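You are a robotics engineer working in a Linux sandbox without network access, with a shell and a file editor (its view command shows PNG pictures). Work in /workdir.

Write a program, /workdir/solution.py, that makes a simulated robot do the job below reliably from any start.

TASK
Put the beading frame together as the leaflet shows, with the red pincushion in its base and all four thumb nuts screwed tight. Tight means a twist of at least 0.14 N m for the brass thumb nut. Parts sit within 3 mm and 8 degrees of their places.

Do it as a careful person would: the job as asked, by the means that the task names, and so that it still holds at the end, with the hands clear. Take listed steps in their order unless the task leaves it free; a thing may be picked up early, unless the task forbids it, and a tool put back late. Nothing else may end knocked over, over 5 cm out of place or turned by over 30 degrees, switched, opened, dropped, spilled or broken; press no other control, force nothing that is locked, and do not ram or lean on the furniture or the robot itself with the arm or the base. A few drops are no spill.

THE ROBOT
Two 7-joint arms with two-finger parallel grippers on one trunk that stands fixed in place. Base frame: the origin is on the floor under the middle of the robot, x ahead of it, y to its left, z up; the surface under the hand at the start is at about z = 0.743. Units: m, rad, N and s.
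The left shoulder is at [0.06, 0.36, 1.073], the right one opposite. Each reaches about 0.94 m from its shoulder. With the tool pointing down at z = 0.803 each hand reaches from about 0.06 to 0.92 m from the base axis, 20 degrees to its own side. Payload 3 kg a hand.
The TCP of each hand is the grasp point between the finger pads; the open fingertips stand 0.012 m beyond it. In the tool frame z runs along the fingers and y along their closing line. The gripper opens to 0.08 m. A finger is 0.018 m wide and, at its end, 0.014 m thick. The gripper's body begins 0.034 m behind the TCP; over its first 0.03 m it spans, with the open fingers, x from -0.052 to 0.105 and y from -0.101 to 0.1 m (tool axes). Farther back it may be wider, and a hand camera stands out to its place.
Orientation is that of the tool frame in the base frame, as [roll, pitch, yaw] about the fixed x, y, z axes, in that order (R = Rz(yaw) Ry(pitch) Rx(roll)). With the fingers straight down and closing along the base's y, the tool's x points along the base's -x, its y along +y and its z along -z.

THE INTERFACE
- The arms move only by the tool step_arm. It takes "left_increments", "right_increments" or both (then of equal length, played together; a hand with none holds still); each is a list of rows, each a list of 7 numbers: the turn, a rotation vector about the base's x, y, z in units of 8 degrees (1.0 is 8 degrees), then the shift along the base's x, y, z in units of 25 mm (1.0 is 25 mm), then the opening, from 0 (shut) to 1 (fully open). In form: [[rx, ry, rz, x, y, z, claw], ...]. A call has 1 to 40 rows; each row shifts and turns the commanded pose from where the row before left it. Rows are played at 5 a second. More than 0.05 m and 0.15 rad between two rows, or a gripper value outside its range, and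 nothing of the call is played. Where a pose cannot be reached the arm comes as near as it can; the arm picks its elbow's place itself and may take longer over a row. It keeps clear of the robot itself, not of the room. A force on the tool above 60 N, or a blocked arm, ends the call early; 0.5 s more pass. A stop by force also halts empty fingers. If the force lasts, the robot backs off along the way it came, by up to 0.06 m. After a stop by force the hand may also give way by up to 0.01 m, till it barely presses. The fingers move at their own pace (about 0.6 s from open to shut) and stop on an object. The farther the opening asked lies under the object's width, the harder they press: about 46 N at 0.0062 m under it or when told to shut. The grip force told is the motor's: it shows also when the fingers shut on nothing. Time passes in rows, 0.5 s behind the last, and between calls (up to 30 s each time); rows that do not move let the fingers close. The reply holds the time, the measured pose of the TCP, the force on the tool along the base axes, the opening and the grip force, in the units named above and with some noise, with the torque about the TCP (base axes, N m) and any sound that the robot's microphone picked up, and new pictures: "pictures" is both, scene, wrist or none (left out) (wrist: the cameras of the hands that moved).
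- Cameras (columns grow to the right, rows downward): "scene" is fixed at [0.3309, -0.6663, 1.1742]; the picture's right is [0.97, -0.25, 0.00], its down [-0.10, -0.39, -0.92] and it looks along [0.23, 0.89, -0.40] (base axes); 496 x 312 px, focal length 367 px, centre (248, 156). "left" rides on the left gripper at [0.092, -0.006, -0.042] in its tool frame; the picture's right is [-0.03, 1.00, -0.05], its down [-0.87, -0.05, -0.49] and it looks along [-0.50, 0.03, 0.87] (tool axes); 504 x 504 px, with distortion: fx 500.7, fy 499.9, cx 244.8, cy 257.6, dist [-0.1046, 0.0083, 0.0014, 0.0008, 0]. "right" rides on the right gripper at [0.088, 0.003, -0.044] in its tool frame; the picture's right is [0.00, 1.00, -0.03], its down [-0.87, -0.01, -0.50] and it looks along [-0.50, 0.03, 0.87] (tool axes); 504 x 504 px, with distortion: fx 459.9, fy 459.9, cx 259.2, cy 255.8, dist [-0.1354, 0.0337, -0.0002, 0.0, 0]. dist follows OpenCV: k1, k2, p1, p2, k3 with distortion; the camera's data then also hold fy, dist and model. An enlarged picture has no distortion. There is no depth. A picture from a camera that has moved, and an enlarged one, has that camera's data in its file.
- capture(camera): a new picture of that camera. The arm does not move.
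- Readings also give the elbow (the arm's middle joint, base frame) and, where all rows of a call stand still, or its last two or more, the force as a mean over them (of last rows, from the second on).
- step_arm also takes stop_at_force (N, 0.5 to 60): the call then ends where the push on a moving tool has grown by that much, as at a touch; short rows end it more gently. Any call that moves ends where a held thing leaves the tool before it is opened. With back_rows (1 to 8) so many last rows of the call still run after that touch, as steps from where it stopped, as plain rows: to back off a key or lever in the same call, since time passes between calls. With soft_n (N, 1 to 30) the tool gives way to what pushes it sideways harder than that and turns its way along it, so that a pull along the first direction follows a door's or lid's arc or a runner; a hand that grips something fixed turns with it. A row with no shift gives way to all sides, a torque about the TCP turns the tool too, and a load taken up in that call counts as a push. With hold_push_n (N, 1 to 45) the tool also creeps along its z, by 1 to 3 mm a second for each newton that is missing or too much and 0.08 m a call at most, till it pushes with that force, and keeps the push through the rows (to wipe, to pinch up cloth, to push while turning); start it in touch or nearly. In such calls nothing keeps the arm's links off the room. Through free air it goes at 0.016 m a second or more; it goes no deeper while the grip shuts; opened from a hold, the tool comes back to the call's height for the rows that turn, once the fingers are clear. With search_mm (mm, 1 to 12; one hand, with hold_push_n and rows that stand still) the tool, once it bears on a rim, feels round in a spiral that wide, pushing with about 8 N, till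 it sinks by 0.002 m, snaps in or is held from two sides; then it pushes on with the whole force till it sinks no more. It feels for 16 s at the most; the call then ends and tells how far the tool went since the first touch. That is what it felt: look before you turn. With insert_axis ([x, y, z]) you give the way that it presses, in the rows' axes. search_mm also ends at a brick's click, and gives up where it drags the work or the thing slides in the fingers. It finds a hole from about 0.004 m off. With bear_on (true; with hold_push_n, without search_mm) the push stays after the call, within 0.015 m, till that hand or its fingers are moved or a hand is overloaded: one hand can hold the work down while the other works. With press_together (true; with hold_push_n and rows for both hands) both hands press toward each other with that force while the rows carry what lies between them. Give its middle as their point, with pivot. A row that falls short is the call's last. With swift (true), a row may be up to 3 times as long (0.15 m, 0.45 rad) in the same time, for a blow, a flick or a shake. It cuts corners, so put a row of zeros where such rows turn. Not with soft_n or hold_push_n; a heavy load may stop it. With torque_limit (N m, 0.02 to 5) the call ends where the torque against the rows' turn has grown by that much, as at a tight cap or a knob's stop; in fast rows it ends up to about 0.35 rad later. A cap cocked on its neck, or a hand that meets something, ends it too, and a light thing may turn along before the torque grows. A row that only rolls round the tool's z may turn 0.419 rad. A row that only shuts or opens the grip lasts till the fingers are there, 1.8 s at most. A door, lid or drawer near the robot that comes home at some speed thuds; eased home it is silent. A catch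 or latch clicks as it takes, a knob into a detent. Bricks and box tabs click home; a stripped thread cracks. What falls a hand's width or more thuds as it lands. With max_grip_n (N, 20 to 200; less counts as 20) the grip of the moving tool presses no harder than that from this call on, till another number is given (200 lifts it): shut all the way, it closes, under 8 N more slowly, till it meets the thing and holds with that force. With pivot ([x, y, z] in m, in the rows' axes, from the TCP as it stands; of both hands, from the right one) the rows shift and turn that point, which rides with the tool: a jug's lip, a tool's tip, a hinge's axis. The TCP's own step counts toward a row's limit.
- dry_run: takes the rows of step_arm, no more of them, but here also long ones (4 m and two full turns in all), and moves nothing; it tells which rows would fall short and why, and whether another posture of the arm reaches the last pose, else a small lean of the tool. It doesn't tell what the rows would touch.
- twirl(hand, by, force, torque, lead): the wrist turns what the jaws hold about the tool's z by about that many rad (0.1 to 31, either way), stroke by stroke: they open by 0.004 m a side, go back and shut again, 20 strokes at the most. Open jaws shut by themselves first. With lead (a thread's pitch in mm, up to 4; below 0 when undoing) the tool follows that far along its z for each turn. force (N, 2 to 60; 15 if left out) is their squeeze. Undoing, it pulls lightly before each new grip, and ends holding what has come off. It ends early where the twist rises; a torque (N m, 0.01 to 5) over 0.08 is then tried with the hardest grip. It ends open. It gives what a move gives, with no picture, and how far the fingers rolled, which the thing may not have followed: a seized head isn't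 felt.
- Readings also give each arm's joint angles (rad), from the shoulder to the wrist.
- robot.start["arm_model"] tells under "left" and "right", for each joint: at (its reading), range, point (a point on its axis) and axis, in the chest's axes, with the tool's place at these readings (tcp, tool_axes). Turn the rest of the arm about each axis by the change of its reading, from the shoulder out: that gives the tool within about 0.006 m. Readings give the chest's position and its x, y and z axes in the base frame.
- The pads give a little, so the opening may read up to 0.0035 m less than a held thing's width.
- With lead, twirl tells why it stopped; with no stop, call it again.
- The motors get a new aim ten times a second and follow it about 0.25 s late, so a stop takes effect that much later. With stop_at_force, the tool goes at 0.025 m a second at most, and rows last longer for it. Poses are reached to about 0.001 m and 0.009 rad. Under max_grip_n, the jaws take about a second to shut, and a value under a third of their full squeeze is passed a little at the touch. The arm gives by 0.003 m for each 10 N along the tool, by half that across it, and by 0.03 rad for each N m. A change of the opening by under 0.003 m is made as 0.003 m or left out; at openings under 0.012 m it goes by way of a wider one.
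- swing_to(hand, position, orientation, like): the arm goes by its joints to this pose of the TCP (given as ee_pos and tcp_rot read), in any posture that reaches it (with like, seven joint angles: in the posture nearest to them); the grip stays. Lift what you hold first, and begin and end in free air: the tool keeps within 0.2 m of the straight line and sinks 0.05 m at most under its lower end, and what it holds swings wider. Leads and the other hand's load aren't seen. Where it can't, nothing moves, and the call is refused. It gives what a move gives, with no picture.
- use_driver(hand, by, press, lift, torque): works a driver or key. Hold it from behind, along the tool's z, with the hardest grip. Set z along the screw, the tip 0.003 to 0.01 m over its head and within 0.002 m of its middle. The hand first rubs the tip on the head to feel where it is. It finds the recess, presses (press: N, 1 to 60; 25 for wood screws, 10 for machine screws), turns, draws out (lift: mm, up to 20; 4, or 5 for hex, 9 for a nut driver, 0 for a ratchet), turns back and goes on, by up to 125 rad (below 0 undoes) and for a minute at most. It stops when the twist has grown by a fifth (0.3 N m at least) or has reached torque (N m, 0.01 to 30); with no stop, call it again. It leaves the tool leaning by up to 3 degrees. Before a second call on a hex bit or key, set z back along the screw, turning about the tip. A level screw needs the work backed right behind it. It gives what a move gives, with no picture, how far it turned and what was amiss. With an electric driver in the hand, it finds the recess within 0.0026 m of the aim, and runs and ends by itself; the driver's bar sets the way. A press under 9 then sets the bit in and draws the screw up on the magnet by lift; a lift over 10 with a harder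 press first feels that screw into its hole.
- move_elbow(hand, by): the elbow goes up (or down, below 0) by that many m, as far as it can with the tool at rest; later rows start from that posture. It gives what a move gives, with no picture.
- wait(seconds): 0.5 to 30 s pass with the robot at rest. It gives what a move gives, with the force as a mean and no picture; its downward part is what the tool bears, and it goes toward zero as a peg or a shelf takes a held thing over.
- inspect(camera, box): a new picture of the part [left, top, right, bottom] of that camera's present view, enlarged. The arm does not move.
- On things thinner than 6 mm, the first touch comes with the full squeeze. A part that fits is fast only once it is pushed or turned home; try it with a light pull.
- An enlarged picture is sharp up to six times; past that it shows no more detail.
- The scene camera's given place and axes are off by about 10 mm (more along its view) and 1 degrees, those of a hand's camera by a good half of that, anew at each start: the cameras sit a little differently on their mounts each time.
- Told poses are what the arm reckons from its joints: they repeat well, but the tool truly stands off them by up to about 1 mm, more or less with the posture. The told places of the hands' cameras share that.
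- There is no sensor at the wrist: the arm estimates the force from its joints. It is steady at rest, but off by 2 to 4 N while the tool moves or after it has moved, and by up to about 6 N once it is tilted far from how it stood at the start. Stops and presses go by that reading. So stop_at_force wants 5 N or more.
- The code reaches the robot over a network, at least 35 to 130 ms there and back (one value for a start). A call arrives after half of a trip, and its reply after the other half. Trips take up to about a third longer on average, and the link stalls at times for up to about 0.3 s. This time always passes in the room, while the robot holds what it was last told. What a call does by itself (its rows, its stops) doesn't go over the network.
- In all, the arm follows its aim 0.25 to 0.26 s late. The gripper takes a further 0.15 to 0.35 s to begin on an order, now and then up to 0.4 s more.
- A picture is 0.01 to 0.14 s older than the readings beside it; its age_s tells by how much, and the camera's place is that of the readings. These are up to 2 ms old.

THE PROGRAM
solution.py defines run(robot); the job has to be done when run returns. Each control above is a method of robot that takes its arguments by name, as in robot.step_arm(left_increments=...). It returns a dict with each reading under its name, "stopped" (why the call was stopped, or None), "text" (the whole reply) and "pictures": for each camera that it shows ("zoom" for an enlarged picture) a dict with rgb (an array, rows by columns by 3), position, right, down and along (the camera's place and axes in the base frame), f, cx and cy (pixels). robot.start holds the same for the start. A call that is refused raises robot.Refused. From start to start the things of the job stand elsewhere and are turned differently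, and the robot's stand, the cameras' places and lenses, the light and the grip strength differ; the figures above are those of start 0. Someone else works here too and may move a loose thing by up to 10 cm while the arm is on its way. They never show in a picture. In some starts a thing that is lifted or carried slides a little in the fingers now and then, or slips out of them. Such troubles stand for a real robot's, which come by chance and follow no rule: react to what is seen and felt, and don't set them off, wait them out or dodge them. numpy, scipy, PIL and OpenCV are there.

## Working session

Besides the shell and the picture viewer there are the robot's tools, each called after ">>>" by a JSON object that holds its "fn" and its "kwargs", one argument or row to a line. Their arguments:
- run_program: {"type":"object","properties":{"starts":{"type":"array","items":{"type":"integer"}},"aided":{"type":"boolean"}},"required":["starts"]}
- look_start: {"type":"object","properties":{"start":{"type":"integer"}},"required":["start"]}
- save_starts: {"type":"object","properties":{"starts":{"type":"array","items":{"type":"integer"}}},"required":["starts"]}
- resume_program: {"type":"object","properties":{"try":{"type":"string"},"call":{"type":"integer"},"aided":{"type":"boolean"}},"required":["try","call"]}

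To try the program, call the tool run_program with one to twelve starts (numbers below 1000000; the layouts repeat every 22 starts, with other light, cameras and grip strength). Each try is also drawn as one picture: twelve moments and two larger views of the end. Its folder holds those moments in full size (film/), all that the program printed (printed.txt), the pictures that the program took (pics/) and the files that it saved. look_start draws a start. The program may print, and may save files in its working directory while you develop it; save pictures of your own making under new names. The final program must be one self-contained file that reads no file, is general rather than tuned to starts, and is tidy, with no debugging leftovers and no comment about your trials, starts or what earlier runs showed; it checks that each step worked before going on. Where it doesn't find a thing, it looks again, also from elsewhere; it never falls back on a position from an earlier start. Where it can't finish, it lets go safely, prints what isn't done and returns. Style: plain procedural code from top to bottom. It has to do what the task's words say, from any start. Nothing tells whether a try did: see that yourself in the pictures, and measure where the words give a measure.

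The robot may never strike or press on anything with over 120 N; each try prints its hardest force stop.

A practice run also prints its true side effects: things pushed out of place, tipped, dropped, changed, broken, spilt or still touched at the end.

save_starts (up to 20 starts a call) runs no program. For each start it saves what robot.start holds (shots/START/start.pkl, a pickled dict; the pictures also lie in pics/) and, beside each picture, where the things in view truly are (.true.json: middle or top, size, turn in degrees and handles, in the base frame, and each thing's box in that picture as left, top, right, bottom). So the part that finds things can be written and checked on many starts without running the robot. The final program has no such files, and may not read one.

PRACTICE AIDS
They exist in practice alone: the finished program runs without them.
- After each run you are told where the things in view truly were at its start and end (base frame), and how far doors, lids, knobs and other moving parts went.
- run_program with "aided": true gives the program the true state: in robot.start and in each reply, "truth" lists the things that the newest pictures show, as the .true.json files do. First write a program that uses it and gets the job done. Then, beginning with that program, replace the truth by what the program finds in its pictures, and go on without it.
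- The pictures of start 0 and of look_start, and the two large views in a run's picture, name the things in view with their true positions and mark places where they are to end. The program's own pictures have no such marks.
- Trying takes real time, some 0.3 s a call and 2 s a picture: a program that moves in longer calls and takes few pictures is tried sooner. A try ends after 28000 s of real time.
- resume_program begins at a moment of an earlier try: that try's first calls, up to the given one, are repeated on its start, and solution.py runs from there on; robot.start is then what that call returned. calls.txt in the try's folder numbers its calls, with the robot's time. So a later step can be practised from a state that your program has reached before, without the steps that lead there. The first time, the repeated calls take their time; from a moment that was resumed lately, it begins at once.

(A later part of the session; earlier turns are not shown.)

```bash
cd /workdir && cat src/65_plan.py
```

```text
# ---------------------------------------------------------------- choosing hand, grasp and stopovers

# Per kind, in millimetres and degrees: the width between the pads, the points to hold, how far the TCP may
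# stay short of them, the greatest lean about the closing line, and the turns about the part's length.
HOLDS = {
    "cushion": (43, [(0, 0, 19)], [2], 180, [0]),
    "leg": (20, [(0, 0, z) for z in (48, 30, 12)], [3, 7, 10], 120, [0]),
    "slat": (24, [(x, 0, 0) for x in (-36, -18, 0, 18, 36)], [3, 8.5], 45, [0, -90, 90]),
    "roller": (22, [(x, 0, 0) for x in (-52, -30, 0, 30, 52)], [3], 45, np.arange(-90, 91, 7.5)),
    "nut": (26, [(0, 0, 5.5), (0, 0, -5.5)], [2, 4.5], 180, [0]),
}
# The turns from upright in which a part may be set down on the way, and in which it then comes to rest.
STOPOVERS = {"cushion": [(67, 67), (88, 88), (110, 88), (180, 180)], "leg": [(0, 0), (90, 90)], "slat": [(0, 0), (63, 0)],
             "roller": [(0, 0)], "nut": [(0, 0), (22.5, 0), (90, 90), (105, 90), (180, 180)]}
HOPELESS = 50.0
THREAD_LENGTH = 0.006


def symmetries(kind):
    spins = turn(np.arange(FOLDS[kind])[:, None] * -2 * np.pi / FOLDS[kind] * Z)
    return pose(rot=np.concatenate([spins, spins @ turn(np.pi * X)]) if kind in ("slat", "roller") else spins)


def blinded(job, kind, grasp):
    """The share of the hand camera's view that a part covers when it is held so."""
    camera, solids = grasp @ camera_in_tool(job, "left"), job["shapes"][kind]["solids"]
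    rays = np.multiply.outer(np.arange(0.02, 0.12, 0.005), unit(grid(np.linspace(-0.45, 0.45, 13), np.linspace(-0.4, 0.3, 5), [1])))
    return 1.0 if distance_to(solids, place_of(camera)) < 0.025 else (distance_to(solids, apply(camera, rays)) < 0.002).any(0).mean()


def out_of_sight(job, kind, grasp):
    """From 0 to 1: how little the hand cameras see of a part that is held so."""
    counts = [in_picture(job["lens"][hand], raw_pixels(job, hand, grasp, points)).sum() for hand in HANDS
              for points in visible_edges(job["shapes"][kind], pose(), place_of(grasp @ camera_in_tool(job, hand)))[:1]]
    return np.clip((30 - min(counts)) / 18, 0, 1)


def list_grasps(job, kind):
    """The tool's poses in the part's frame, the widths that the fingers meet there, and what speaks against each."""
    width, points, shorts, lean, rolls = HOLDS[kind]
    grasps = []
    for point, short, pitch, roll in itertools.product(points, shorts, np.arange(-lean, lean + 1, 7.5), rolls):
        rot = turn(roll * DEG * X) @ turn(pitch * DEG * Y) @ DOWN
        tool = pose((np.multiply(point, job["scale"]) - short * rot[:, 2]) * MM, rot)
        room = distance_to(job["shapes"][kind]["solids"], apply(tool, PALM)).min()
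        if room > (0.012 if kind in ("slat", "roller") else 0.002) and (blind := blinded(job, kind, tool)) < 0.75:
            dislike = 0.04 * short + 0.02 * (points[0][2] - point[2] if kind == "leg" else abs(point[0])) + 5 * max(blind - 0.55, 0)
            grasps.append((tool, (10 if kind == "slat" and roll else width) * MM * job["scale"],
                           dislike + (0 if kind == "nut" else 0.6 * out_of_sight(job, kind, tool))))
    return [np.array(column) for column in zip(*grasps)]


def in_the_way(relief, points):
    """From 0 to 1: how surely the points lie in something. The highest cells count little, as the pictures mostly leave them open."""
    return np.interp(-room_under(points, relief["heights"], relief), (0, 0.006, 0.021, 0.027), (0, 1, 1, 0.15))


def finger_costs(tools, widths, maps, floor):
    """What speaks against lowering the open fingers at each tool pose, and the opening that suits it best."""
    costs, spares = [], np.array([0.014, 0.009, 0.005])
    shut = finger_points(0.0)
    sides = np.sign(finger_points(1.0)) * Y
    for spare in spares:
        fingers = apply(tools, shut + sides * (widths + spare)[:, None, None] / 2)
        cost = 30 * (0.014 - spare) + HOPELESS * (fingers[..., 2].min(-1) < floor)
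        cost += 20 * (room_under(fingers, maps["parts"]) < 0).mean(-1) + 3 * (room_under(fingers, maps["near parts"]) < 0).mean(-1)
        if "close" in maps:
            cost += 3.5 * np.tanh(3.5 * in_the_way(maps["close"], fingers[:, shut[:, 2] > 0]).mean(-1))
        costs.append(cost)
    return np.min(costs, axis=0), widths + spares[np.argmin(costs, axis=0)]


def tool_costs(hand, tools, widths, maps, floor):
    """What speaks against each tool pose, and the opening to go with it."""
    costs, openings = np.full((2, *tools.shape[:-2]), HOPELESS)
    able = (tools[..., 2, 2] < -0.17) & (abs(tools[..., 2, 1]) < 0.72)
    able[able] = strain(hand, tools[able]) < 1
    tools = tools[able]
    palm = apply(tools, PALM)
    widths, floor = (np.broadcast_to(values, able.shape)[able] for values in (widths, floor))
    cost, openings[able] = finger_costs(tools, widths, maps, floor)
    cost += 1.5 * (1 + tools[:, 2, 2]) + 0.3 * length(tools[:, :2, 2]) + 1.5 * abs(tools[:, 2, 1])
    cost += 9 * np.maximum(0.77 + tools[:, 2, 2], 0) + np.interp(strain(hand, tools), (0.2, 0.6, 0.9, 1), (0, 0.3, 0.75, 1.5))
    for room, wanted, steep in ((room_under(palm, maps["near parts"]), 0.003, 0.002), (room_under(palm, maps["things"]), 0.015, 0.02),
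                                (room_under(arm_points(hand, tools), maps["arm"]), 0.025, 0.02)):
        cost += (np.maximum(wanted - room.min(-1), 0) / steep) ** 2
    costs[able] = np.where(cost < 6, cost, HOPELESS)
    return costs, openings


def grasp_table(job, kind, frame, maps):
    """Tool poses (copy, grasp) on a part at that pose, with their costs and openings (hand, copy, grasp)."""
    grasps, widths, dislike = job["grasps"][kind]
    tools = frame @ symmetries(kind)[:, None] @ grasps
    floor = apply(frame, job["shapes"][kind]["points"])[:, 2].min()
    if kind in ("slat", "roller"):
        # There is room under these on the legs, and between the rails of their tray.
        floor = floor - (0.03 if floor > job["table"] + 0.07 else 0.008 * (abs(grasps[:, 0, 3]) < 0.024))
    floor = np.maximum(floor, job["table"]) + 0.5 * MM
    costs, openings = np.swapaxes([tool_costs(hand, tools, widths, maps, floor) for hand in HANDS], 0, 1)
    return tools, costs + dislike, openings


def free_spots(job, kind, maps):
    """A few bare places in front of the work where a part can be set down for a new grasp."""
    bare = np.maximum(maps["parts"], job["things"])[::5, ::5] < job["table"] + 0.008
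    room, places = ndimage.distance_transform_edt(bare) * 5 * MAP["cell"], cell_places(MAP)[::5, ::5]
    ahead = max(0.46, job["base"][0, 3] - 0.24)
    unfit = (room < length(job["shapes"][kind]["points"][:, :2]).max() + 0.025) | (places[..., 0] < ahead - 0.07)
    misfits = [length(places - (ahead, aside)) + 1.5 * np.maximum(0.13 - room, 0) + 10 * unfit for aside in (0, -0.22, 0.22)]
    return [at_height(places.reshape(-1, 2)[misfit.argmin()], job["table"]) for misfit in misfits if misfit.min() < 10]


def list_stopovers(job, kind, maps):
    """Poses for setting a part down, the poses it then rests in, and the costs (hand, grasp) at both."""
    stopovers = []
    for spot, (set_down, rest) in itertools.product(free_spots(job, kind, maps), STOPOVERS[kind]):
        for heading in np.arange(0, 360 / (FOLDS[kind] if set_down % 180 == 0 else 1), 45):
            frames = [resting(job["shapes"][kind], turn(heading * DEG * Z) @ turn(tilt * DEG * X), spot) for tilt in (set_down, rest)]
            costs = [grasp_table(job, kind, frame, maps)[1].min(1) for frame in frames[:1 + (set_down != rest)]]
            stopovers.append((*frames, costs[0] + 2.5 + 0.5 * (set_down != rest), costs[-1]))
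    return stopovers


def stroke_lengths(costs):
    """For how many further steps of clockwise turn each grasp of a nut (hand, copy, grasp) stays possible."""
    return np.cumprod([np.roll(costs < 4, -step, axis=1) for step in range(17)], axis=0).sum(0) - 1


def entry_frame(job, seat):
    """Where a part is let go: in its seat or, for a nut, at the start of the thread."""
    return shifted(seat_frame(job, seat), THREAD_LENGTH * Z * (seat["kind"] == "nut"))


def seat_costs(job, seat):
    tools, costs, _ = grasp_table(job, seat["kind"], entry_frame(job, seat), job["maps"])
    if seat["kind"] == "nut":
        costs += 3 / np.maximum(stroke_lengths(costs), 0.5)
    return (costs + [0.4 * mistrust(job, hand, tools) for hand in HANDS]).min(1)


def best_move(job, part, seat, maps, onward):
    """The cheapest way to take the part to one of the onward places (costs, pose to set down in, pose at rest)."""
    tools, costs, openings = grasp_table(job, part["kind"], part["frame"], maps)
    costs += [mistrust(job, hand, tools) for hand in HANDS]
    totals = costs.min(1) + np.array([option[0] for option in onward])
    option, hand, grasp = np.unravel_index(totals.argmin(), totals.shape)
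    copy = costs[hand, :, grasp].argmin()
    return {"cost": totals.min(), "part": part, "seat": seat, "hand": HANDS[hand], "tool": tools[copy, grasp],
            "opening": openings[hand, copy, grasp], "width": job["grasps"][part["kind"]][1][grasp],
            "stopover": onward[option][1:], "onward": onward, "rough": False}


def loss_by_waiting(job, part, stage):
    """How much harder the part will be to grasp once the first kinds of parts, that many, are in their seats."""
    kinds = list(COUNTS)[:stage]
    then = [other for other in job["loose"] + assembled(job) if other["kind"] not in kinds]
    then += [{"kind": seat["kind"], "frame": seat_frame(job, seat)} for seat in job["seats"] if seat["kind"] in kinds]
    now, later = (grasp_table(job, part["kind"], part["frame"], obstacles(job, part, parts))[1].min() for parts in (None, then))
    return np.clip(later - now, 0, 4)


def plan_clearing(job):
    """A move that sets aside a part which the growing frame would shut in, or None."""
    for part in job["loose"]:
        if part["kind"] in ("slat", "roller", "nut") and loss_by_waiting(job, part, list(COUNTS).index(part["kind"])) > 1.8:
            stopovers = [(putting, down, rest) for down, rest, putting, _ in list_stopovers(job, part["kind"], job["maps"])]
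            if stopovers and (plan := best_move(job, part, None, obstacles(job, part), stopovers))["cost"] < HOPELESS:
                return plan
    return None


def astray(job, part):
    """Whether a part has come to lie in a new place, where it may be in the way of the others."""
    return not any(same_part(part, first) for first in job["first_seen"])


def plan_move(job, parts, seats):
    """Which of the parts to take next, toward which of the seats, and how. Far seats come first."""
    kind = seats[0]["kind"]
    around = [obstacles(job, part) for part in parts]
    goals = [[(seat_costs(job, seat),)] for seat in seats]
    urgency = [loss_by_waiting(job, part, list(COUNTS).index(kind) + 1) + 8 * astray(job, part) for part in parts]
    for with_stopovers in (False, True):
        stopovers, plans = list_stopovers(job, kind, job["maps"]) if with_stopovers else [], []
        for seat, goal in zip(seats, goals):
            onward = goal
            for _ in range(3):
                later = np.min([option[0] for option in onward], axis=0)
                onward = goal + [(putting + (taking + later).min(), down, rest) for down, rest, putting, taking in stopovers]
            plans.append([best_move(job, part, seat, maps, onward) for part, maps in zip(parts, around)])
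        costs = np.array([[plan["cost"] for plan in row] for row in plans])
        order = costs + 1 - urgency - 40 * np.array([seat_frame(job, seat)[:1, 3] for seat in seats]) * (kind in ("leg", "roller"))
        order[linear_sum_assignment(np.minimum(costs, 6))] -= 1
        row, column = np.unravel_index(order.argmin(), order.shape)
        if costs[row, column] < 3.5 and costs.min(1).max() < HOPELESS and urgency[column] > max(urgency) - 4:
            break
    return plans[row][column]


def plan_rolling(job, part):
    """A move that lifts a roller and sets it back, turned toward holes up by as much as the hand can lean."""
    frame, (grasps, widths, _), maps = part["frame"], job["grasps"]["roller"], obstacles(job, part)
    rest = frame @ pose(rot=turn(-np.clip(wrap(np.arctan2(frame[2, 1], frame[2, 2]), np.pi), -32 * DEG, 32 * DEG) * X))
    down, grasps = shifted(rest, max(job["table"] + 0.026 - rest[2, 3], 0.003) * Z), symmetries("roller")[:, None] @ grasps
    slanted = abs((frame @ grasps)[..., 2, 1]) > 0.07
    costs = [tool_costs(hand, down @ grasps, widths, maps, job["table"])[0] + HOPELESS * slanted for hand in HANDS]
    return best_move(job, part, None, maps, [(np.min(costs, axis=1), down, rest)])


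def plan_pinch(job, part, maps):
    """A move that only gets a part out of a tight place: it is pinched from any side, however it turns in that."""
    kind, skin = part["kind"], skin_of(job, part)[::11]
    leans = grid(np.arange(0, 360, 7.5), np.arange(-67.5, 68, 7.5), (-20, 0, 20)) * DEG
    rots = Rotation.from_euler("ZYX", leans).as_matrix() @ DOWN
    tools, widths = [], []
    for point in apply(part["frame"], np.multiply([(0, 0, 0)] if kind == "nut" else HOLDS[kind][1], MM * job["scale"])):
        x, y, _ = np.moveaxis((skin[length(skin - point) < 0.035] - point) @ rots, -1, 0)
        for short in (0.001, 0.004, 0.007):
            tools.append(pose(point - short * unit(rots[:, :, 2] - Z), rots))
            widths.append(2 * (abs(y) * (abs(x) < 0.011)).max(-1))
    tools, widths = np.concatenate(tools), np.concatenate(widths)
    costs, openings = np.swapaxes([tool_costs(hand, tools, widths, maps, max(skin[:, 2].min(), job["table"])) for hand in HANDS], 0, 1)
    askew = widths / (HOLDS[kind][0] * MM)
    costs += [mistrust(job, hand, tools) + 2 * askew + HOPELESS * (askew > 1.5) + 3 * abs(tools[:, 2, 1]) for hand in HANDS]
    hand, best = np.unravel_index((costs + 100 * tools[:, 2, 3]).argmin(), costs.shape)
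    return {"cost": costs[hand, best], "part": part, "seat": None, "hand": HANDS[hand], "tool": tools[best],
            "opening": openings[hand, best], "width": widths[best], "stopover": (), "rough": True}


def plan_rake(job, part, maps):
    """A stroke with shut fingers that draws a nut toward the open table, from behind it or else by pressing on its top."""
    levels, ways = skin_of(job, part)[:, 2], ring(24)
    top, close = at_height(middle_of(job, part), levels.max()), maps["close"]
    close = {**close, "heights": np.where(length(cell_places(close) - top[:2]) < 0.016, levels.min(), close["heights"])}
    lanes = at_height(top + np.array([ahead * ways + aside * np.cross(Z, ways)
                                      for ahead, aside in grid(np.linspace(0.012, 0.04, 8), (-0.01, 0, 0.01))]), levels.min() + 0.003)
    blocked = np.maximum(room_under(lanes, maps["parts"]) < 0, in_the_way(close, lanes)).mean(0)
    rots = Rotation.from_euler("ZY", grid(np.arange(0, 360, 15), np.arange(-48, 49, 12)) * DEG).as_matrix() @ DOWN
    lowest_edges = 0.012 * rots[:, :, 2] - 0.009 * rots[:, :, 0] * np.sign(rots[:, 2:, 0].round(3))
    starts = pose([top - 0.034 * ways - 0.007 * Z, top - 0.002 * ways] - lowest_edges[:, None, None], rots[:, None, None])
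    tools = shifted(starts, np.multiply.outer([[(0, 0)], [(0.027, 0.018)], [(0.054, 0.036)]], ways))
    costs = np.array([tool_costs(hand, tools, 0.0, {**maps, "close": close}, levels.min())[0].max(0) + mistrust(job, hand, tools[-1])
                      for hand in HANDS]) + [[2.5], [3.5]] + 10 * blocked - ways @ unit(unit(top - place_of(job["base"])) - X)
    hand, *best = np.unravel_index(costs.argmin(), costs.shape)
    return {"cost": costs.min(), "part": part, "hand": HANDS[hand], "tool": tools[(0, *best)], "end": tools[(-1, *best)]}


def plan_next(job, parts, seats):
    """The next move. A roller that has rolled over is first turned back, and a seat that is too far is
    reached by taking the roller from the nearer seat anew, with a slanted hand."""
    plan, detours = plan_move(job, parts, seats), []
    if plan["part"]["kind"] == "roller":
        nearer = [part for part in assembled(job) if part["kind"] == "roller" and part["frame"][0, 3] < seat_frame(job, seats[0])[0, 3]]
        if abs(plan["part"]["frame"][2, 1]) > 0.35:
            detours.append(plan_rolling(job, plan["part"]))
        if nearer and plan["cost"] >= HOPELESS:
            detours.append(plan_move(job, nearer, seats))
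    return next((detour for detour in detours if detour["cost"] < HOPELESS), plan)
```

```bash
cd /workdir && cat build.sh && wc -l src/*.py && cat src/80_nuts.py
```

```text
#!/bin/bash
cd /workdir; cat src/*.py "$@" > solution.py; python3 -m py_compile solution.py
   105 src/10_base.py
   108 src/15_shapes.py
   188 src/20_arm.py
   147 src/30_cam.py
   204 src/40_fit.py
    84 src/50_relief.py
   278 src/55_find.py
   266 src/60_room.py
   261 src/65_plan.py
   434 src/70_act.py
   159 src/80_nuts.py
    92 src/90_main.py
  2326 total
# ---------------------------------------------------------------- screwing the nuts down

PITCH = 1 * MM
# A nut runs freely for more than this many radians before it meets the roller.
FREE_RUN = 29.0
TIGHT = 0.14
STROKE_STEP = 2 * np.pi / FOLDS["nut"]


def in_steps(start, end, step):
    return np.linspace(start, end, int(abs(end - start) / step) + 2)[1:]


def start_thread(job, target):
    """Turns the held nut onto the stud that it touches, with a light push. Gives the angle."""
    hand = job["held"]["hand"]
    tools, costs = carrying_poses(job, target)
    present = length(turn_vector(rot_of(tools) @ rot_of(job["aim"][hand]).T)).argmin()
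    angles = in_steps(0, np.cumprod(np.roll(costs < HOPELESS, -present)[1:15]).sum() * STROKE_STEP, 0.08)
    tool = shifted(tools[present], (job["aim"][hand][2, 3] - tools[present, 2, 3] - 1.2 * MM) * Z)
    path = shifted(spun(tool, place_of(target), angles), -np.outer(angles / (2 * np.pi) * PITCH, Z))
    follow(job, hand, path, exact=False, max_grip_n=20)
    return angles[-1]


def plan_stroke(job, hand, seated):
    """The cost, the first tool pose and the angle of the best stroke, with the fingertips just above the roller."""
    rots = turn(np.arange(-60, 61, 7.5)[:, None] * DEG * Y) @ DOWN
    grasps = pose(-0.003 * rots[:, :, 2], rots)
    grasps = shifted(grasps, -apply(grasps, finger_points(0.0))[..., 2:].min(1) * Z)
    tools = seated @ symmetries("nut")[:, None] @ grasps
    costs = tool_costs(hand, tools, HOLDS["nut"][0] * MM, obstacles(job, {"kind": "nut", "frame": seated}), job["table"])[0]
    steps = stroke_lengths(costs[None])[0]
    totals = costs + np.take_along_axis(costs, (np.arange(len(costs))[:, None] + steps) % len(costs), 0) + 30 / np.maximum(steps, 0.5)
    best = np.unravel_index(totals.argmin(), totals.shape)
    return totals[best], tools[best], steps[best] * STROKE_STEP


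def measure_nut(job, hand, seat, rot):
    """The pose that the nut on that stud has once it is down, and how far above that it is now."""
    views = look_at(job, hand, [part_points(job, seated_part(job, seat), 0.02)], rot, 2, nearest=0.15)
    tip, score = measure_stud(job, views, seat_frame(job, legs_under(job, seat)[0]))
    if score < 0.8 * SEEN:
        look_over(job, hand, place_of(job["base"]))
        raise RuntimeError("the frame is not where it was")
    seated = tip + (seat["local"][2, 3] - STUD_TIP * job["scale"]) * Z
    frame, score = max((fit(views, job["shapes"]["nut"], pose(seated + gap * Z), (3, 2, 1.5, 1, 1), SLACK["nut"])
                        for gap in (0, THREAD_LENGTH / 2, THREAD_LENGTH)), key=lambda found: found[1])
    if not on_stud(frame, score, seated):
        frame, score = examine(job, views, "nut", pose(seated + 0.7 * THREAD_LENGTH * Z))
    if not on_stud(frame, score, seated):
        seat["doubts"] += 1
        if score > 1.5 * SEEN:
            job["loose"].append({"kind": "nut", "frame": frame, "score": score})
        if score > 1.5 * SEEN or seat["doubts"] > 1:
            give_up_seat(job, seat)
        look_over(job, hand, place_of(job["base"]))
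        raise RuntimeError("the nut is not to be seen on its stud")
    return pose(at_height(place_of(frame), seated[2])), frame[2, 3] - seated[2]


def on_stud(frame, score, seated):
    return score > SEEN and length(place_of(frame)[:2] - seated[:2]) < 0.004 and frame[2, 2] > np.cos(15 * DEG)


def angle_from(job, hand, tool):
    return wrap(-turn_vector(rot_of(job["aim"][hand]) @ rot_of(tool).T)[2] - 2.5) + 2.5


def make_stroke(job, hand, tool, path, grip, torque_limit):
    """Grips the nut, turns it and lets go. Gives the angle, and the twist that the fingers were relieved of."""
    opening, width = job["opening"][hand], HOLDS["nut"][0] * MM * job["scale"]
    settle(job, hand, tool, 0.7 * MM)
    try:
        set_opening(job, hand, 0.0, max_grip_n=grip)
        if abs(job["now"][hand + "_grip_width"] - width) > 0.005:
            raise RuntimeError("the fingers did not close on the nut as they should")
        follow(job, hand, path, torque_limit=torque_limit)
        twist = job["now"][hand + "_torque"][2]
    finally:
        set_opening(job, hand, opening, exact=False)
    return angle_from(job, hand, tool), twist - job["now"][hand + "_torque"][2]


def twirl(job, hand, tool, centre, stroke):
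    """A stroke of the upright tool that ends at the first rise of the twist. Gives the angle and whether it ended so."""
    ends = in_steps(0, stroke, 1.4)
    for start in spun(tool, centre, ends - ends[0]):
        settle(job, hand, start, MM)
        stopped = call(job, "twirl", hand=hand, by=float(ends[0]), torque=0.05)["stopped"]
        job["aim"][hand] = tool_pose(job, hand)
        if stopped:
            break
    return angle_from(job, hand, tool), bool(stopped)


def is_tight(twists):
    """Whether the nut has stood well over the twist asked for three times, or that twist many times."""
    return sum(twist > 1.5 * TIGHT for twist in twists[-9:]) >= 3 or len(twists) >= 18 and sorted(twists)[-6] > TIGHT


def screw_down(job, hand, seat, tool, centre, stroke):
    """Turns the nut down and tight. Gives the twists that it has stood.

    The loose base would turn along with a nut that is down. So quick strokes only make the free run,
    then the twist is watched, and the strokes that tighten are short and press the base onto the table.
    """
    upright, limit = tool[2, 2] < -0.9999, max(seat["turned"], FREE_RUN) + 40
    twists, angle, resists, quick = [], 0.0, seat["turned"] > FREE_RUN, 0.38 if upright else 0.135
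    # The pads hold best on the flats of the knurl, so the strokes that tighten begin at several angles.
    offsets = itertools.cycle((0.115, 0.23, 0))
    while not is_tight(twists) and seat["turned"] < limit:
        if angle > 0.3:
            follow(job, hand, spun(job["aim"][hand], centre, -in_steps(0, angle, quick)), exact=False)
            lift_elbow(job, hand)
        if (free := min(FREE_RUN - seat["turned"], stroke)) > 0.25:
            angle, _ = make_stroke(job, hand, shifted(tool, 0.8 * PITCH * Z), spun(tool, centre, in_steps(0, free, quick)), 20, 0.45)
        elif upright and stroke > 0.5 and not resists:
            angle, resists = twirl(job, hand, tool, centre, stroke)
        else:
            start = spun(shifted(tool, 0.0015 * Z), centre, next(offsets) * bool(twists))[0]
            path = spun(shifted(start, -0.003 * Z), centre, in_steps(0, 0.14 if resists or stroke < 0.5 else 0.5, 0.013))
            angle, twist = make_stroke(job, hand, start, path, 200, 0.3)
            twists = twists + [twist] if max(twists[-2:] + [twist]) > 0.55 * TIGHT else []
            resists = bool(twists)
        seat["turned"] += max(angle, 0.5)
    return twists


def tighten(job, seat):
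    """Screws a started nut down. It is done once it has stood the twist and is then seen to be down."""
    plans = {hand: plan_stroke(job, hand, seat_frame(job, seat)) for hand in HANDS}
    hand = min(HANDS, key=lambda hand: plans[hand][0] + 0.8 * parked(job, hand))
    park(job, OTHER[hand])
    seated, gap = measure_nut(job, hand, seat, rot_of(plans[hand][1]))
    if is_tight(twists := seat["twists"]):
        seat.update(done=gap < 0.0027, twists=[])
        if not seat["done"]:
            raise RuntimeError("the nut binds before it is down")
        print(f"A nut is down and has stood {sorted(twists)[-3]:.2f} N m or more three times.")
        return
    if seat["turned"] > FREE_RUN and gap > 0.7 * THREAD_LENGTH:
        seat["turned"] = FREE_RUN / 2
    cost, tool, stroke = plan_stroke(job, hand, seated)
    if cost >= HOPELESS:
        look_over(job, hand, place_of(seated), remap=True)
        raise RuntimeError("there is no room to turn the nut")
    job["opening"][hand] = HOLDS["nut"][0] * MM * job["scale"] + 0.01
    travel(job, hand, raised(hand, tool, 0.03))
    try:
        if move(job, hand, tool, stop_at_force=10):
            raise RuntimeError("something kept the fingers from the nut")
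        seat["twists"] = screw_down(job, hand, seat, tool, place_of(seated), stroke)
    finally:
        move(job, hand, raised(hand, job["aim"][hand], 0.05), exact=False)
    if not is_tight(seat["twists"]):
        raise RuntimeError("the nut has not become tight")
```

```bash
cd /workdir && cat src/60_room.py src/90_main.py
```

```text
# ---------------------------------------------------------------- keeping clear of things

MAP = new_area((0.1, -0.85), (1.1, 1.9), 2 * MM)
SIDE_ROOM = 0.58
# Points on the gripper's body, on its camera and on the box opposite, in the tool's frame.
PALM = MM * np.vstack([grid([x], np.linspace(-98, 98, count), [z]) for x, z, count in
                       [(0, -34, 23)] + [(side * x, z, count) for side in (-1, 1) for x, z, count in
                                         ((7, -34, 23), (14, -34, 23), (21, -41, 23), (27, -52, 15), (32, -70, 11), (32, -95, 9))]]
                      + [grid([x], [-17, -6, 6, 17], [z])
                         for x, z in ((50, -68), (72, -53), (83, -47), (94, -41), (102, -52), (109, -63))]
                      + [grid([-32, -43, -53], [-15, -5, 5, 15], [-41]), grid([-53], [-15, -5, 5, 15], [-60, -80])])


def finger_points(opening):
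    """Points on both fingers, in the tool's frame."""
    outline = [(0, 12, 14)] + [(side * x, z, thickness) for side in (-1, 1)
                               for x, z, thickness in ((5, 11.7, 14), (9, 7.5, 14), (10, -7, 15), (11, -22, 21))]
    return np.vstack([grid([x * MM], side * (opening / 2 + np.linspace(0, thickness * MM, 5)), [z * MM])
                      for x, z, thickness in outline for side in (-1, 1)])


def arm_points(hand, tools):
    """The middles of balls that cover the wrist and the forearm, which bulges toward the robot's middle."""
    along = tools[..., :3, 2]
    elbow, wrist, forearm, outward = arm_shape(hand, place_of(tools), along)
    points = [place_of(tools) - back * along for back in (0.14, 0.18, 0.22, 0.25)] + [elbow]
    for back, aside, rise in ((0, 0.01, 0), (0, 0.067, 0), (0.06, 0.075, 0.01), (0.12, 0.07, 0.02),
                              (0.18, 0.05, 0.01), (0.23, 0, 0), (0.3, 0, 0)):
        points.append(wrist - back * forearm + aside * SIDE[hand] * np.cross(along, outward) + rise * Z)
    return np.stack(points, -2)


def cells_of(area, points):
    cells = np.rint((points[..., :2] - area["corner"]) / area["cell"]).astype(int)
    return tuple(np.moveaxis(np.clip(cells, 0, np.array(area["counts"]) - 1), -1, 0))


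def room_under(points, heights, area=MAP):
    return points[..., 2] - heights[cells_of(area, points)]


def grown(heights, by):
    steps = round(by / MAP["cell"])
    squared = cv2.dilate(heights, np.ones((3, 3)), iterations=round(0.41 * steps))
    return cv2.dilate(squared, cv2.getStructuringElement(cv2.MORPH_CROSS, (3, 3)), iterations=steps - round(0.41 * steps))


def skin_of(job, part):
    return apply(part["frame"], job["shapes"][part["kind"]]["skin"])


def heights_of(job, parts):
    heights = np.full(MAP["counts"], job["table"], np.float32)
    for part in parts:
        skin = skin_of(job, part)
        np.maximum.at(heights, cells_of(MAP, skin), np.float32(skin[:, 2]))
    return heights


def seat_frame(job, seat):
    return job["base"] @ seat["local"]


def seated_part(job, seat):
    return {"kind": seat["kind"], "frame": seat_frame(job, seat), "seat": seat}


def assembled(job):
    """The base and the parts that are in their seats."""
    return [{"kind": "base", "frame": job["base"]}] + [seated_part(job, seat) for seat in job["seats"] if seat["filled"]]


def built_shape(job):
    """The base and the large bodies of the parts in their seats, as one shape."""
    solids = list(DRAWINGS["base"]["solids"])
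    for seat in job["seats"]:
        rot, place = rot_of(seat["local"]), place_of(seat["local"]) / (MM * job["scale"])
        solids += [(form, place + rot @ middle, abs(rot) @ half) for form, middle, half in DRAWINGS[seat["kind"]]["solids"]
                   if seat["filled"] and max(half) >= 20]
    return make_shape({**DRAWINGS["base"], "solids": solids}, job["scale"])


def same_part(one, two):
    return one["kind"] == two["kind"] and length(place_of(one["frame"]) - place_of(two["frame"])) < 0.008


def find_wall(job, views):
    """A point at the foot of the wall where the table ends on the left, and the direction into the wall."""
    origin, normals = at_height(place_of(job["base"]), job["table"]), turn(np.arange(-35, 36)[:, None] * DEG * Z) @ Y
    distances, along = np.arange(0.42, 0.85, 0.004), np.linspace(-0.4, 0.2, 40)
    points = origin + normals[:, None, None] * distances[:, None, None] + np.cross(normals, Z)[:, None, None] * along[:, None]
    total, count = 0, 0
    for view in views:
        seen, shade = shows(view, points), np.log(sample(cv2.blur(np.float32(view["rgb"]), (3, 3)), project(view, points)) + 20) @ MIX.T
        both = seen[:, 4:] & seen[:, :-4]
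        total, count = total + (shade[:, 4:] - shade[:, :-4]) * both[..., None], count + both
    steps = total / np.maximum(count, 1)[..., None]
    scores = length((steps / (length(steps)[..., None] + 0.1)).mean(2))
    angle, distance = np.unravel_index(scores.argmax(), scores.shape)
    return (origin + normals[angle] * distances[distance + 2], normals[angle]) if scores.max() > 0.4 else (origin + SIDE_ROOM * Y, Y)


def heights_in(job, views):
    relief = measure_relief(views, new_area(MAP["corner"], np.multiply(MAP["counts"], MAP["cell"]), 5 * MM), job["table"], 0.3)
    return np.float32(relief["heights"][cells_of(relief, cell_places(MAP))])


def map_things(job, views):
    """Maps the heights of all things that are not parts of the kit."""
    job["things"] = heights_in(job, views)
    # The strip between the robot and the nearest bare cells is out of view, but also off the table.
    bare = job["things"] < job["table"] + 0.02
    job["things"][:int(np.median(bare.argmax(0)[bare.any(0)])) + 12] = job["table"]
    job["wall"] = find_wall(job, views)
    job["things"][wall_gap(job, at_height(cell_places(MAP), 0.0)) < 0.015] = 2.0
    for part in assembled(job):
        unmap(job, part)


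def unmap(job, part):
    """Takes a part of the kit out of the map of the other things."""
    things, levels = job["things"], skin_of(job, part)[:, 2]
    halo = grown(heights_of(job, [part]), 0.034 if part["kind"] == "leg" else 0.024) > job["table"] + MM
    if FOLDS[part["kind"]] == 24:
        halo &= cv2.morphologyEx(things, cv2.MORPH_OPEN, np.ones((17, 17))) < levels.max() + 0.06
    things[halo] = np.minimum(things[halo], levels.min() + 0.005)


def obstacles(job, without=None, parts=None):
    """Height maps, grown by the room that fingers, gripper and arm need."""
    parts = heights_of(job, [part for part in parts or job["loose"] + assembled(job) if not (without and same_part(part, without))])
    both = np.maximum(parts, job["things"])
    return {"parts": parts, "near parts": grown(parts, 0.004), "things": grown(job["things"], 0.008),
            "all": grown(both, 0.01), "wide": np.maximum(grown(parts, 0.02), grown(job["things"], 0.04)),
            "arm": np.max([grown(both, radius) + drop for radius, drop in ((0.066, 0.025), (0.054, 0.045), (0.034, 0.056))], axis=0)}


def moving_points(job, hand):
    """Points on the gripper, the fingers and what they hold, in the tool's frame."""
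    points = [PALM[::2], finger_points(job["now"][hand + "_grip_width"])[::2]]
    if held := holding(job, hand):
        points.append(apply(held["frame"], job["shapes"][held["kind"]]["points"][::7]))
    return np.vstack(points)


def headroom(job, hand, tools, layer):
    """The least height of the hand, its load and the arm above the mapped things, per tool pose."""
    return np.minimum(room_under(apply(tools, moving_points(job, hand)), job["maps"][layer]).min(-1),
                      room_under(arm_points(hand, tools), job["maps"]["arm"]).min(-1))


def within_reach(hand, tools, span=LONGEST_SPAN):
    """The tool poses, drawn toward the shoulder or away from it where the arm needs that."""
    for _ in range(4):
        wrist = arm_shape(hand, place_of(tools), tools[..., :3, 2])[1] - shoulder(hand)
        excess = np.maximum(length(wrist) - span, 0) - np.maximum(0.25 - length(wrist[..., :2]), 0)
        tools = shifted(tools, -unit(wrist * [1, 1, 0]) * excess[..., None])
    return tools


@contextlib.contextmanager
def attempt(job, hand, tool):
    """Keeps the tool pose in mind as a bad one if what is done there goes wrong."""
    try:
        yield
    except RuntimeError:
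        job["failures"].append((hand, tool))
        raise


def mistrust(job, hand, tools, radius=0.03):
    """What speaks against tool poses that are like those at which something has gone wrong."""
    return sum(((1.7 + (hand == failed_hand)) * np.exp(-(length(np.cross(tools[..., :3, 1], failed[:3, 1])) / 0.4) ** 2
                                                       - length(place_of(tools - failed)) / radius)
                for failed_hand, failed in job["failures"]), np.zeros(tools.shape[:-2]))


def risk_of_loss(job, hand, tools):
    """From 0 to 1: how far a held nut hangs over places that fingers cannot get at, in or behind the frame or among tall things."""
    if not holding(job, hand) or job["held"]["kind"] != "nut":
        return np.zeros(tools.shape[:-2])
    local = apply(inverse(job["base"]), place_of(tools)[..., None, :] - np.outer((0, 0.05, 0.1), X))
    inside = np.min((0.15, 0.12) - abs(local[..., :2]), axis=-1).max(-1)
    tall = job["maps"]["things"][cells_of(MAP, place_of(tools))] - job["table"] - 0.02
    return np.clip(np.maximum(inside, tall) / 0.06, 0, 1)


def skirting(job, hand, path):
    """The path, bowed round the places where the load could be lost."""
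    if risk_of_loss(job, hand, path).sum() < 2:
        return path
    share, pulls = np.linspace(0, 1, len(path) + 1)[1:, None], grid(*[np.linspace(-0.25, 0.25, 11)] * 2, [0])
    paths = shifted(path, 4 * share * (1 - share) * pulls[:, None])
    steps = length(np.gradient(place_of(paths), axis=1))
    return paths[np.argmin((steps * (0.15 + risk_of_loss(job, hand, paths) + 5 * (strain(hand, paths) > 0.9))).sum(1))]


def travel(job, hand, goal):
    """Goes up, across and down to the goal, no higher than is needed to clear everything."""
    start = job["aim"][hand]
    routes = []
    for height in np.arange(min(start[2, 3], goal[2, 3], 1.2), 1.22, 0.02):
        ends = within_reach(hand, np.array([shifted(tool, Z * max(height - tool[2, 3], 0)) for tool in (start, goal)]), EASY_SPAN)
        across = within_reach(hand, skirting(job, hand, tool_path(hand, *ends)), EASY_SPAN)
        upright = np.concatenate([tool_path(hand, start, ends[0]), tool_path(hand, goal, ends[1])])
        slanted = upright[length(upright[:, None, :2, 3] - [start[:2, 3], goal[:2, 3]]).min(1) > 0.008]
        room = headroom(job, hand, np.concatenate([ends, across]), "wide").min()
        room = min(room - 0.025, headroom(job, hand, np.concatenate([ends, slanted]), "all").min())
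        routes.append((min(room, 0), height, ends[0], across))
        if room > 0:
            break
    *_, top, across = max(routes, key=lambda route: route[:2])
    if length(place_of(top) - place_of(start)) > 2 * MM:
        move(job, hand, top)
    cruise(job, hand, across)
    if apart(job["aim"][hand], across[-1]):
        move(job, hand, across[-1])
    if not np.allclose(job["aim"][hand], goal, atol=1e-4):
        move(job, hand, goal)


def unflip(job, hand):
    """Turns a shoulder that has got into its mirrored posture back, at a place where the upper arm stands upright."""
    if abs(job["now"][hand + "_joint angles"][2]) > np.pi / 2 and not holding(job, hand):
        travel(job, hand, pose([0.57, 0.3 * SIDE[hand], 1.2], DOWN))
        centre_elbow(job, hand)


def vantage_points(job, hand, points, rot, nearest):
    """Tool poses from which the camera sees the points, with what speaks against each, and its lines of sight."""
    centre, mount = points.mean(0), camera_in_tool(job, hand)
    outward = unit((centre - shoulder(hand)) * [1, 1, 0])
    rots = np.array([rot] + [rot_of(rolled(hand, centre + 0.1 * Z, unit(lean * outward - Z), roll))
                             for lean in (0, 0.5) for roll in (1.2, 0, -1.5, -3)])
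    rays = unit(grid(np.linspace(-0.42, 0.42, 7), np.linspace(-0.36, 0.24, 5), [1]))
    spots = apply(mount, np.vstack([rays * nearest * farther for farther in (1, 1.2, 1.45, 1.75, 2.2)]))
    tools = pose(centre - rotate(pose(rot=rots), spots), rots[:, None]).reshape(-1, 4, 4)
    misfit = np.repeat(np.arange(len(rots)) > 0, len(spots)) * 1.5
    keep = np.flatnonzero((strain(hand, tools) < 0.9) & (tools[:, 2, 3] < 1.3))
    keep = keep[headroom(job, hand, tools[keep], "all") > 0.02]
    tools, eyes = tools[keep], place_of(tools[keep] @ mount)
    camera = {**job["lens"][hand], "frame": mount, "centre": np.array([job["lens"][hand][key] for key in ("cx", "cy")])}
    lost = ~shows({**camera, "open": open_pixels(job, hand, camera, np.eye(4))}, apply(inverse(tools), points))
    sights = unit(eyes - centre)
    blocked = (room_under(centre + sights[:, None] * np.arange(0.07, 0.2, 0.01)[:, None], job["maps"]["all"]) < 0).any(1)
    misfit = misfit[keep] + 4 * lost.mean(1) + blocked + 0.7 * length(eyes - centre) / nearest + 4 * np.maximum(0.75 - sights[:, 2], 0)
    return tools, misfit + 1.5 * risk_of_loss(job, hand, tools) + 2 * mistrust(job, hand, tools, 0.1), sights


def look_at(job, hand, groups, rot, count, nearest=0.16):
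    """Pictures of each group of points from some well-separated places, with the tool turned as given if it can be."""
    tools, misfit, sights = vantage_points(job, hand, np.vstack(groups), rot, nearest)
    if not len(tools):
        raise RuntimeError("there is no place to look from")
    unflip(job, hand)
    chosen, views = [], []
    for _ in range(count):
        chosen.insert(0, misfit.argmin())
        misfit = misfit + 2.5 * np.exp(-length(sights - sights[chosen[0]]) / 0.3)
    for tool in tools[chosen]:
        with attempt(job, hand, tool):
            travel(job, hand, tool)
        views += [picture(job, hand, group) for group in groups]
    return views


# ---------------------------------------------------------------- the job

MOST_STEPS, MOST_TROUBLES = 180, 40
SEARCH_PLACES = np.array([(0, 0, 0), (-0.22, 0, 0), (-0.2, -0.3, 0), (0.08, -0.3, 0), (-0.2, 0.3, 0), (0.08, 0.3, 0)])


def list_seats(scale):
    """The places of the parts on the base, in the order of the leaflet."""
    corners = list(itertools.product((-95, 95), (-65, 65)))
    places = ([("cushion", 0, 0, 0, 0)] + [("leg", x, y, 0, 0) for x, y in corners] + [("slat", x, 0, 65, 90) for x in (-95, 95)]
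              + [("roller", 0, y, 76, 0) for y in (-65, 65)] + [("nut", x, y, 89, 0) for x, y in corners])
    return [{"kind": kind, "local": pose(np.multiply(place, scale * MM), turn(heading * DEG * Z)), "filled": False, "done": False}
            for kind, *place, heading in places]


def get_to_know(job):
    """Finds the base, calibrates the cameras on it, and finds the parts and what stands round them."""
    for hand in HANDS:
        move(job, hand, within_reach(hand, shifted(job["aim"][hand], Z * (1.16 - job["aim"][hand][2, 3])), EASY_SPAN))
    views, base = survey(job)
    if base is None:
        raise RuntimeError("the base is not to be seen")
    closer = []
    for hand in ("right", "left"):
        park(job, OTHER[hand])
        closer += views_round_base(job, hand, base)
    if not calibrate(job, views + closer, base):
        raise RuntimeError("the cameras could not be calibrated on the base")
    job.update(seats=list_seats(job["scale"]), loose=[], mistaken=[], searches=0, last_seen=place_of(job["base"]),
               grasps={kind: list_grasps(job, kind) for kind in COUNTS})
    look_over_table(job, views)
    job["first_seen"] = list(job["loose"])


def seek(job):
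    """Looks for missing parts: where one was last seen, then over the whole table, then closely round the base."""
    count = job["searches"]
    job["searches"] += 1
    if count == 1:
        return look_over_table(job, survey(job)[0])
    place = job["last_seen"] if count in (0, 2) else place_of(job["base"]) + SEARCH_PLACES[(count - 3) % len(SEARCH_PLACES)]
    return look_over(job, "left" if place[1] > (0.25 if count == 2 else 0) else "right", place)


def next_step(job):
    if "maps" not in job:
        return get_to_know(job)
    if held := job["held"]:
        held["tries"] += 1
        fits = held["seat"] and not held["stopover"] and carrying_poses(job, entry_frame(job, held["seat"]))[1].min() < HOPELESS
        return mount(job) if fits and held["tries"] <= 3 else set_aside(job)
    undone = [seat for seat in job["seats"] if not seat["done"]]
    if started := [seat for seat in undone if seat["filled"]]:
        return tighten(job, started[0])
    seats = [seat for seat in undone if seat["kind"] == undone[0]["kind"]]
    parts = [part for part in job["loose"] if part["kind"] == undone[0]["kind"]]
    if len(parts) < len(seats) and job["searches"] < (3 if parts else 3 + len(SEARCH_PLACES)):
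        return seek(job)
    if not parts:
        job.update(searches=0, mistaken=[])
        raise RuntimeError(f"a {undone[0]['kind']} is nowhere to be seen")
    plan = len(undone) == len(job["seats"]) - 1 and plan_clearing(job) or plan_next(job, parts, seats)
    if plan["cost"] >= HOPELESS or plan["part"]["kind"] == "nut" and failures_at(job, plan["part"]).sum() > 1:
        return reconsider(job, plan["part"], plan["seat"])
    return take(job, plan)


def left_to_do(job):
    return [seat["kind"] for seat in job.get("seats") or list_seats(1.0) if not seat["done"]]


def succeeds(step, job, *arguments):
    try:
        step(job, *arguments)
    except (RuntimeError, ValueError, job["robot"].Refused) as trouble:
        print(f"Trouble: {trouble}.")
        return False
    return True


def run(robot):
    job, troubles = new_job(robot), 0
    for _ in range(MOST_STEPS):
        if not left_to_do(job) or troubles >= MOST_TROUBLES:
            break
        troubles += not succeeds(next_step, job)
    for _ in range(3):
        if job["held"]:
            succeeds(set_aside, job)
    for hand in HANDS:
        succeeds(park, job, hand)
    print(f"Not done: {', '.join(left_to_do(job))}." if left_to_do(job) else "The frame is together and its four nuts are tight.")
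```

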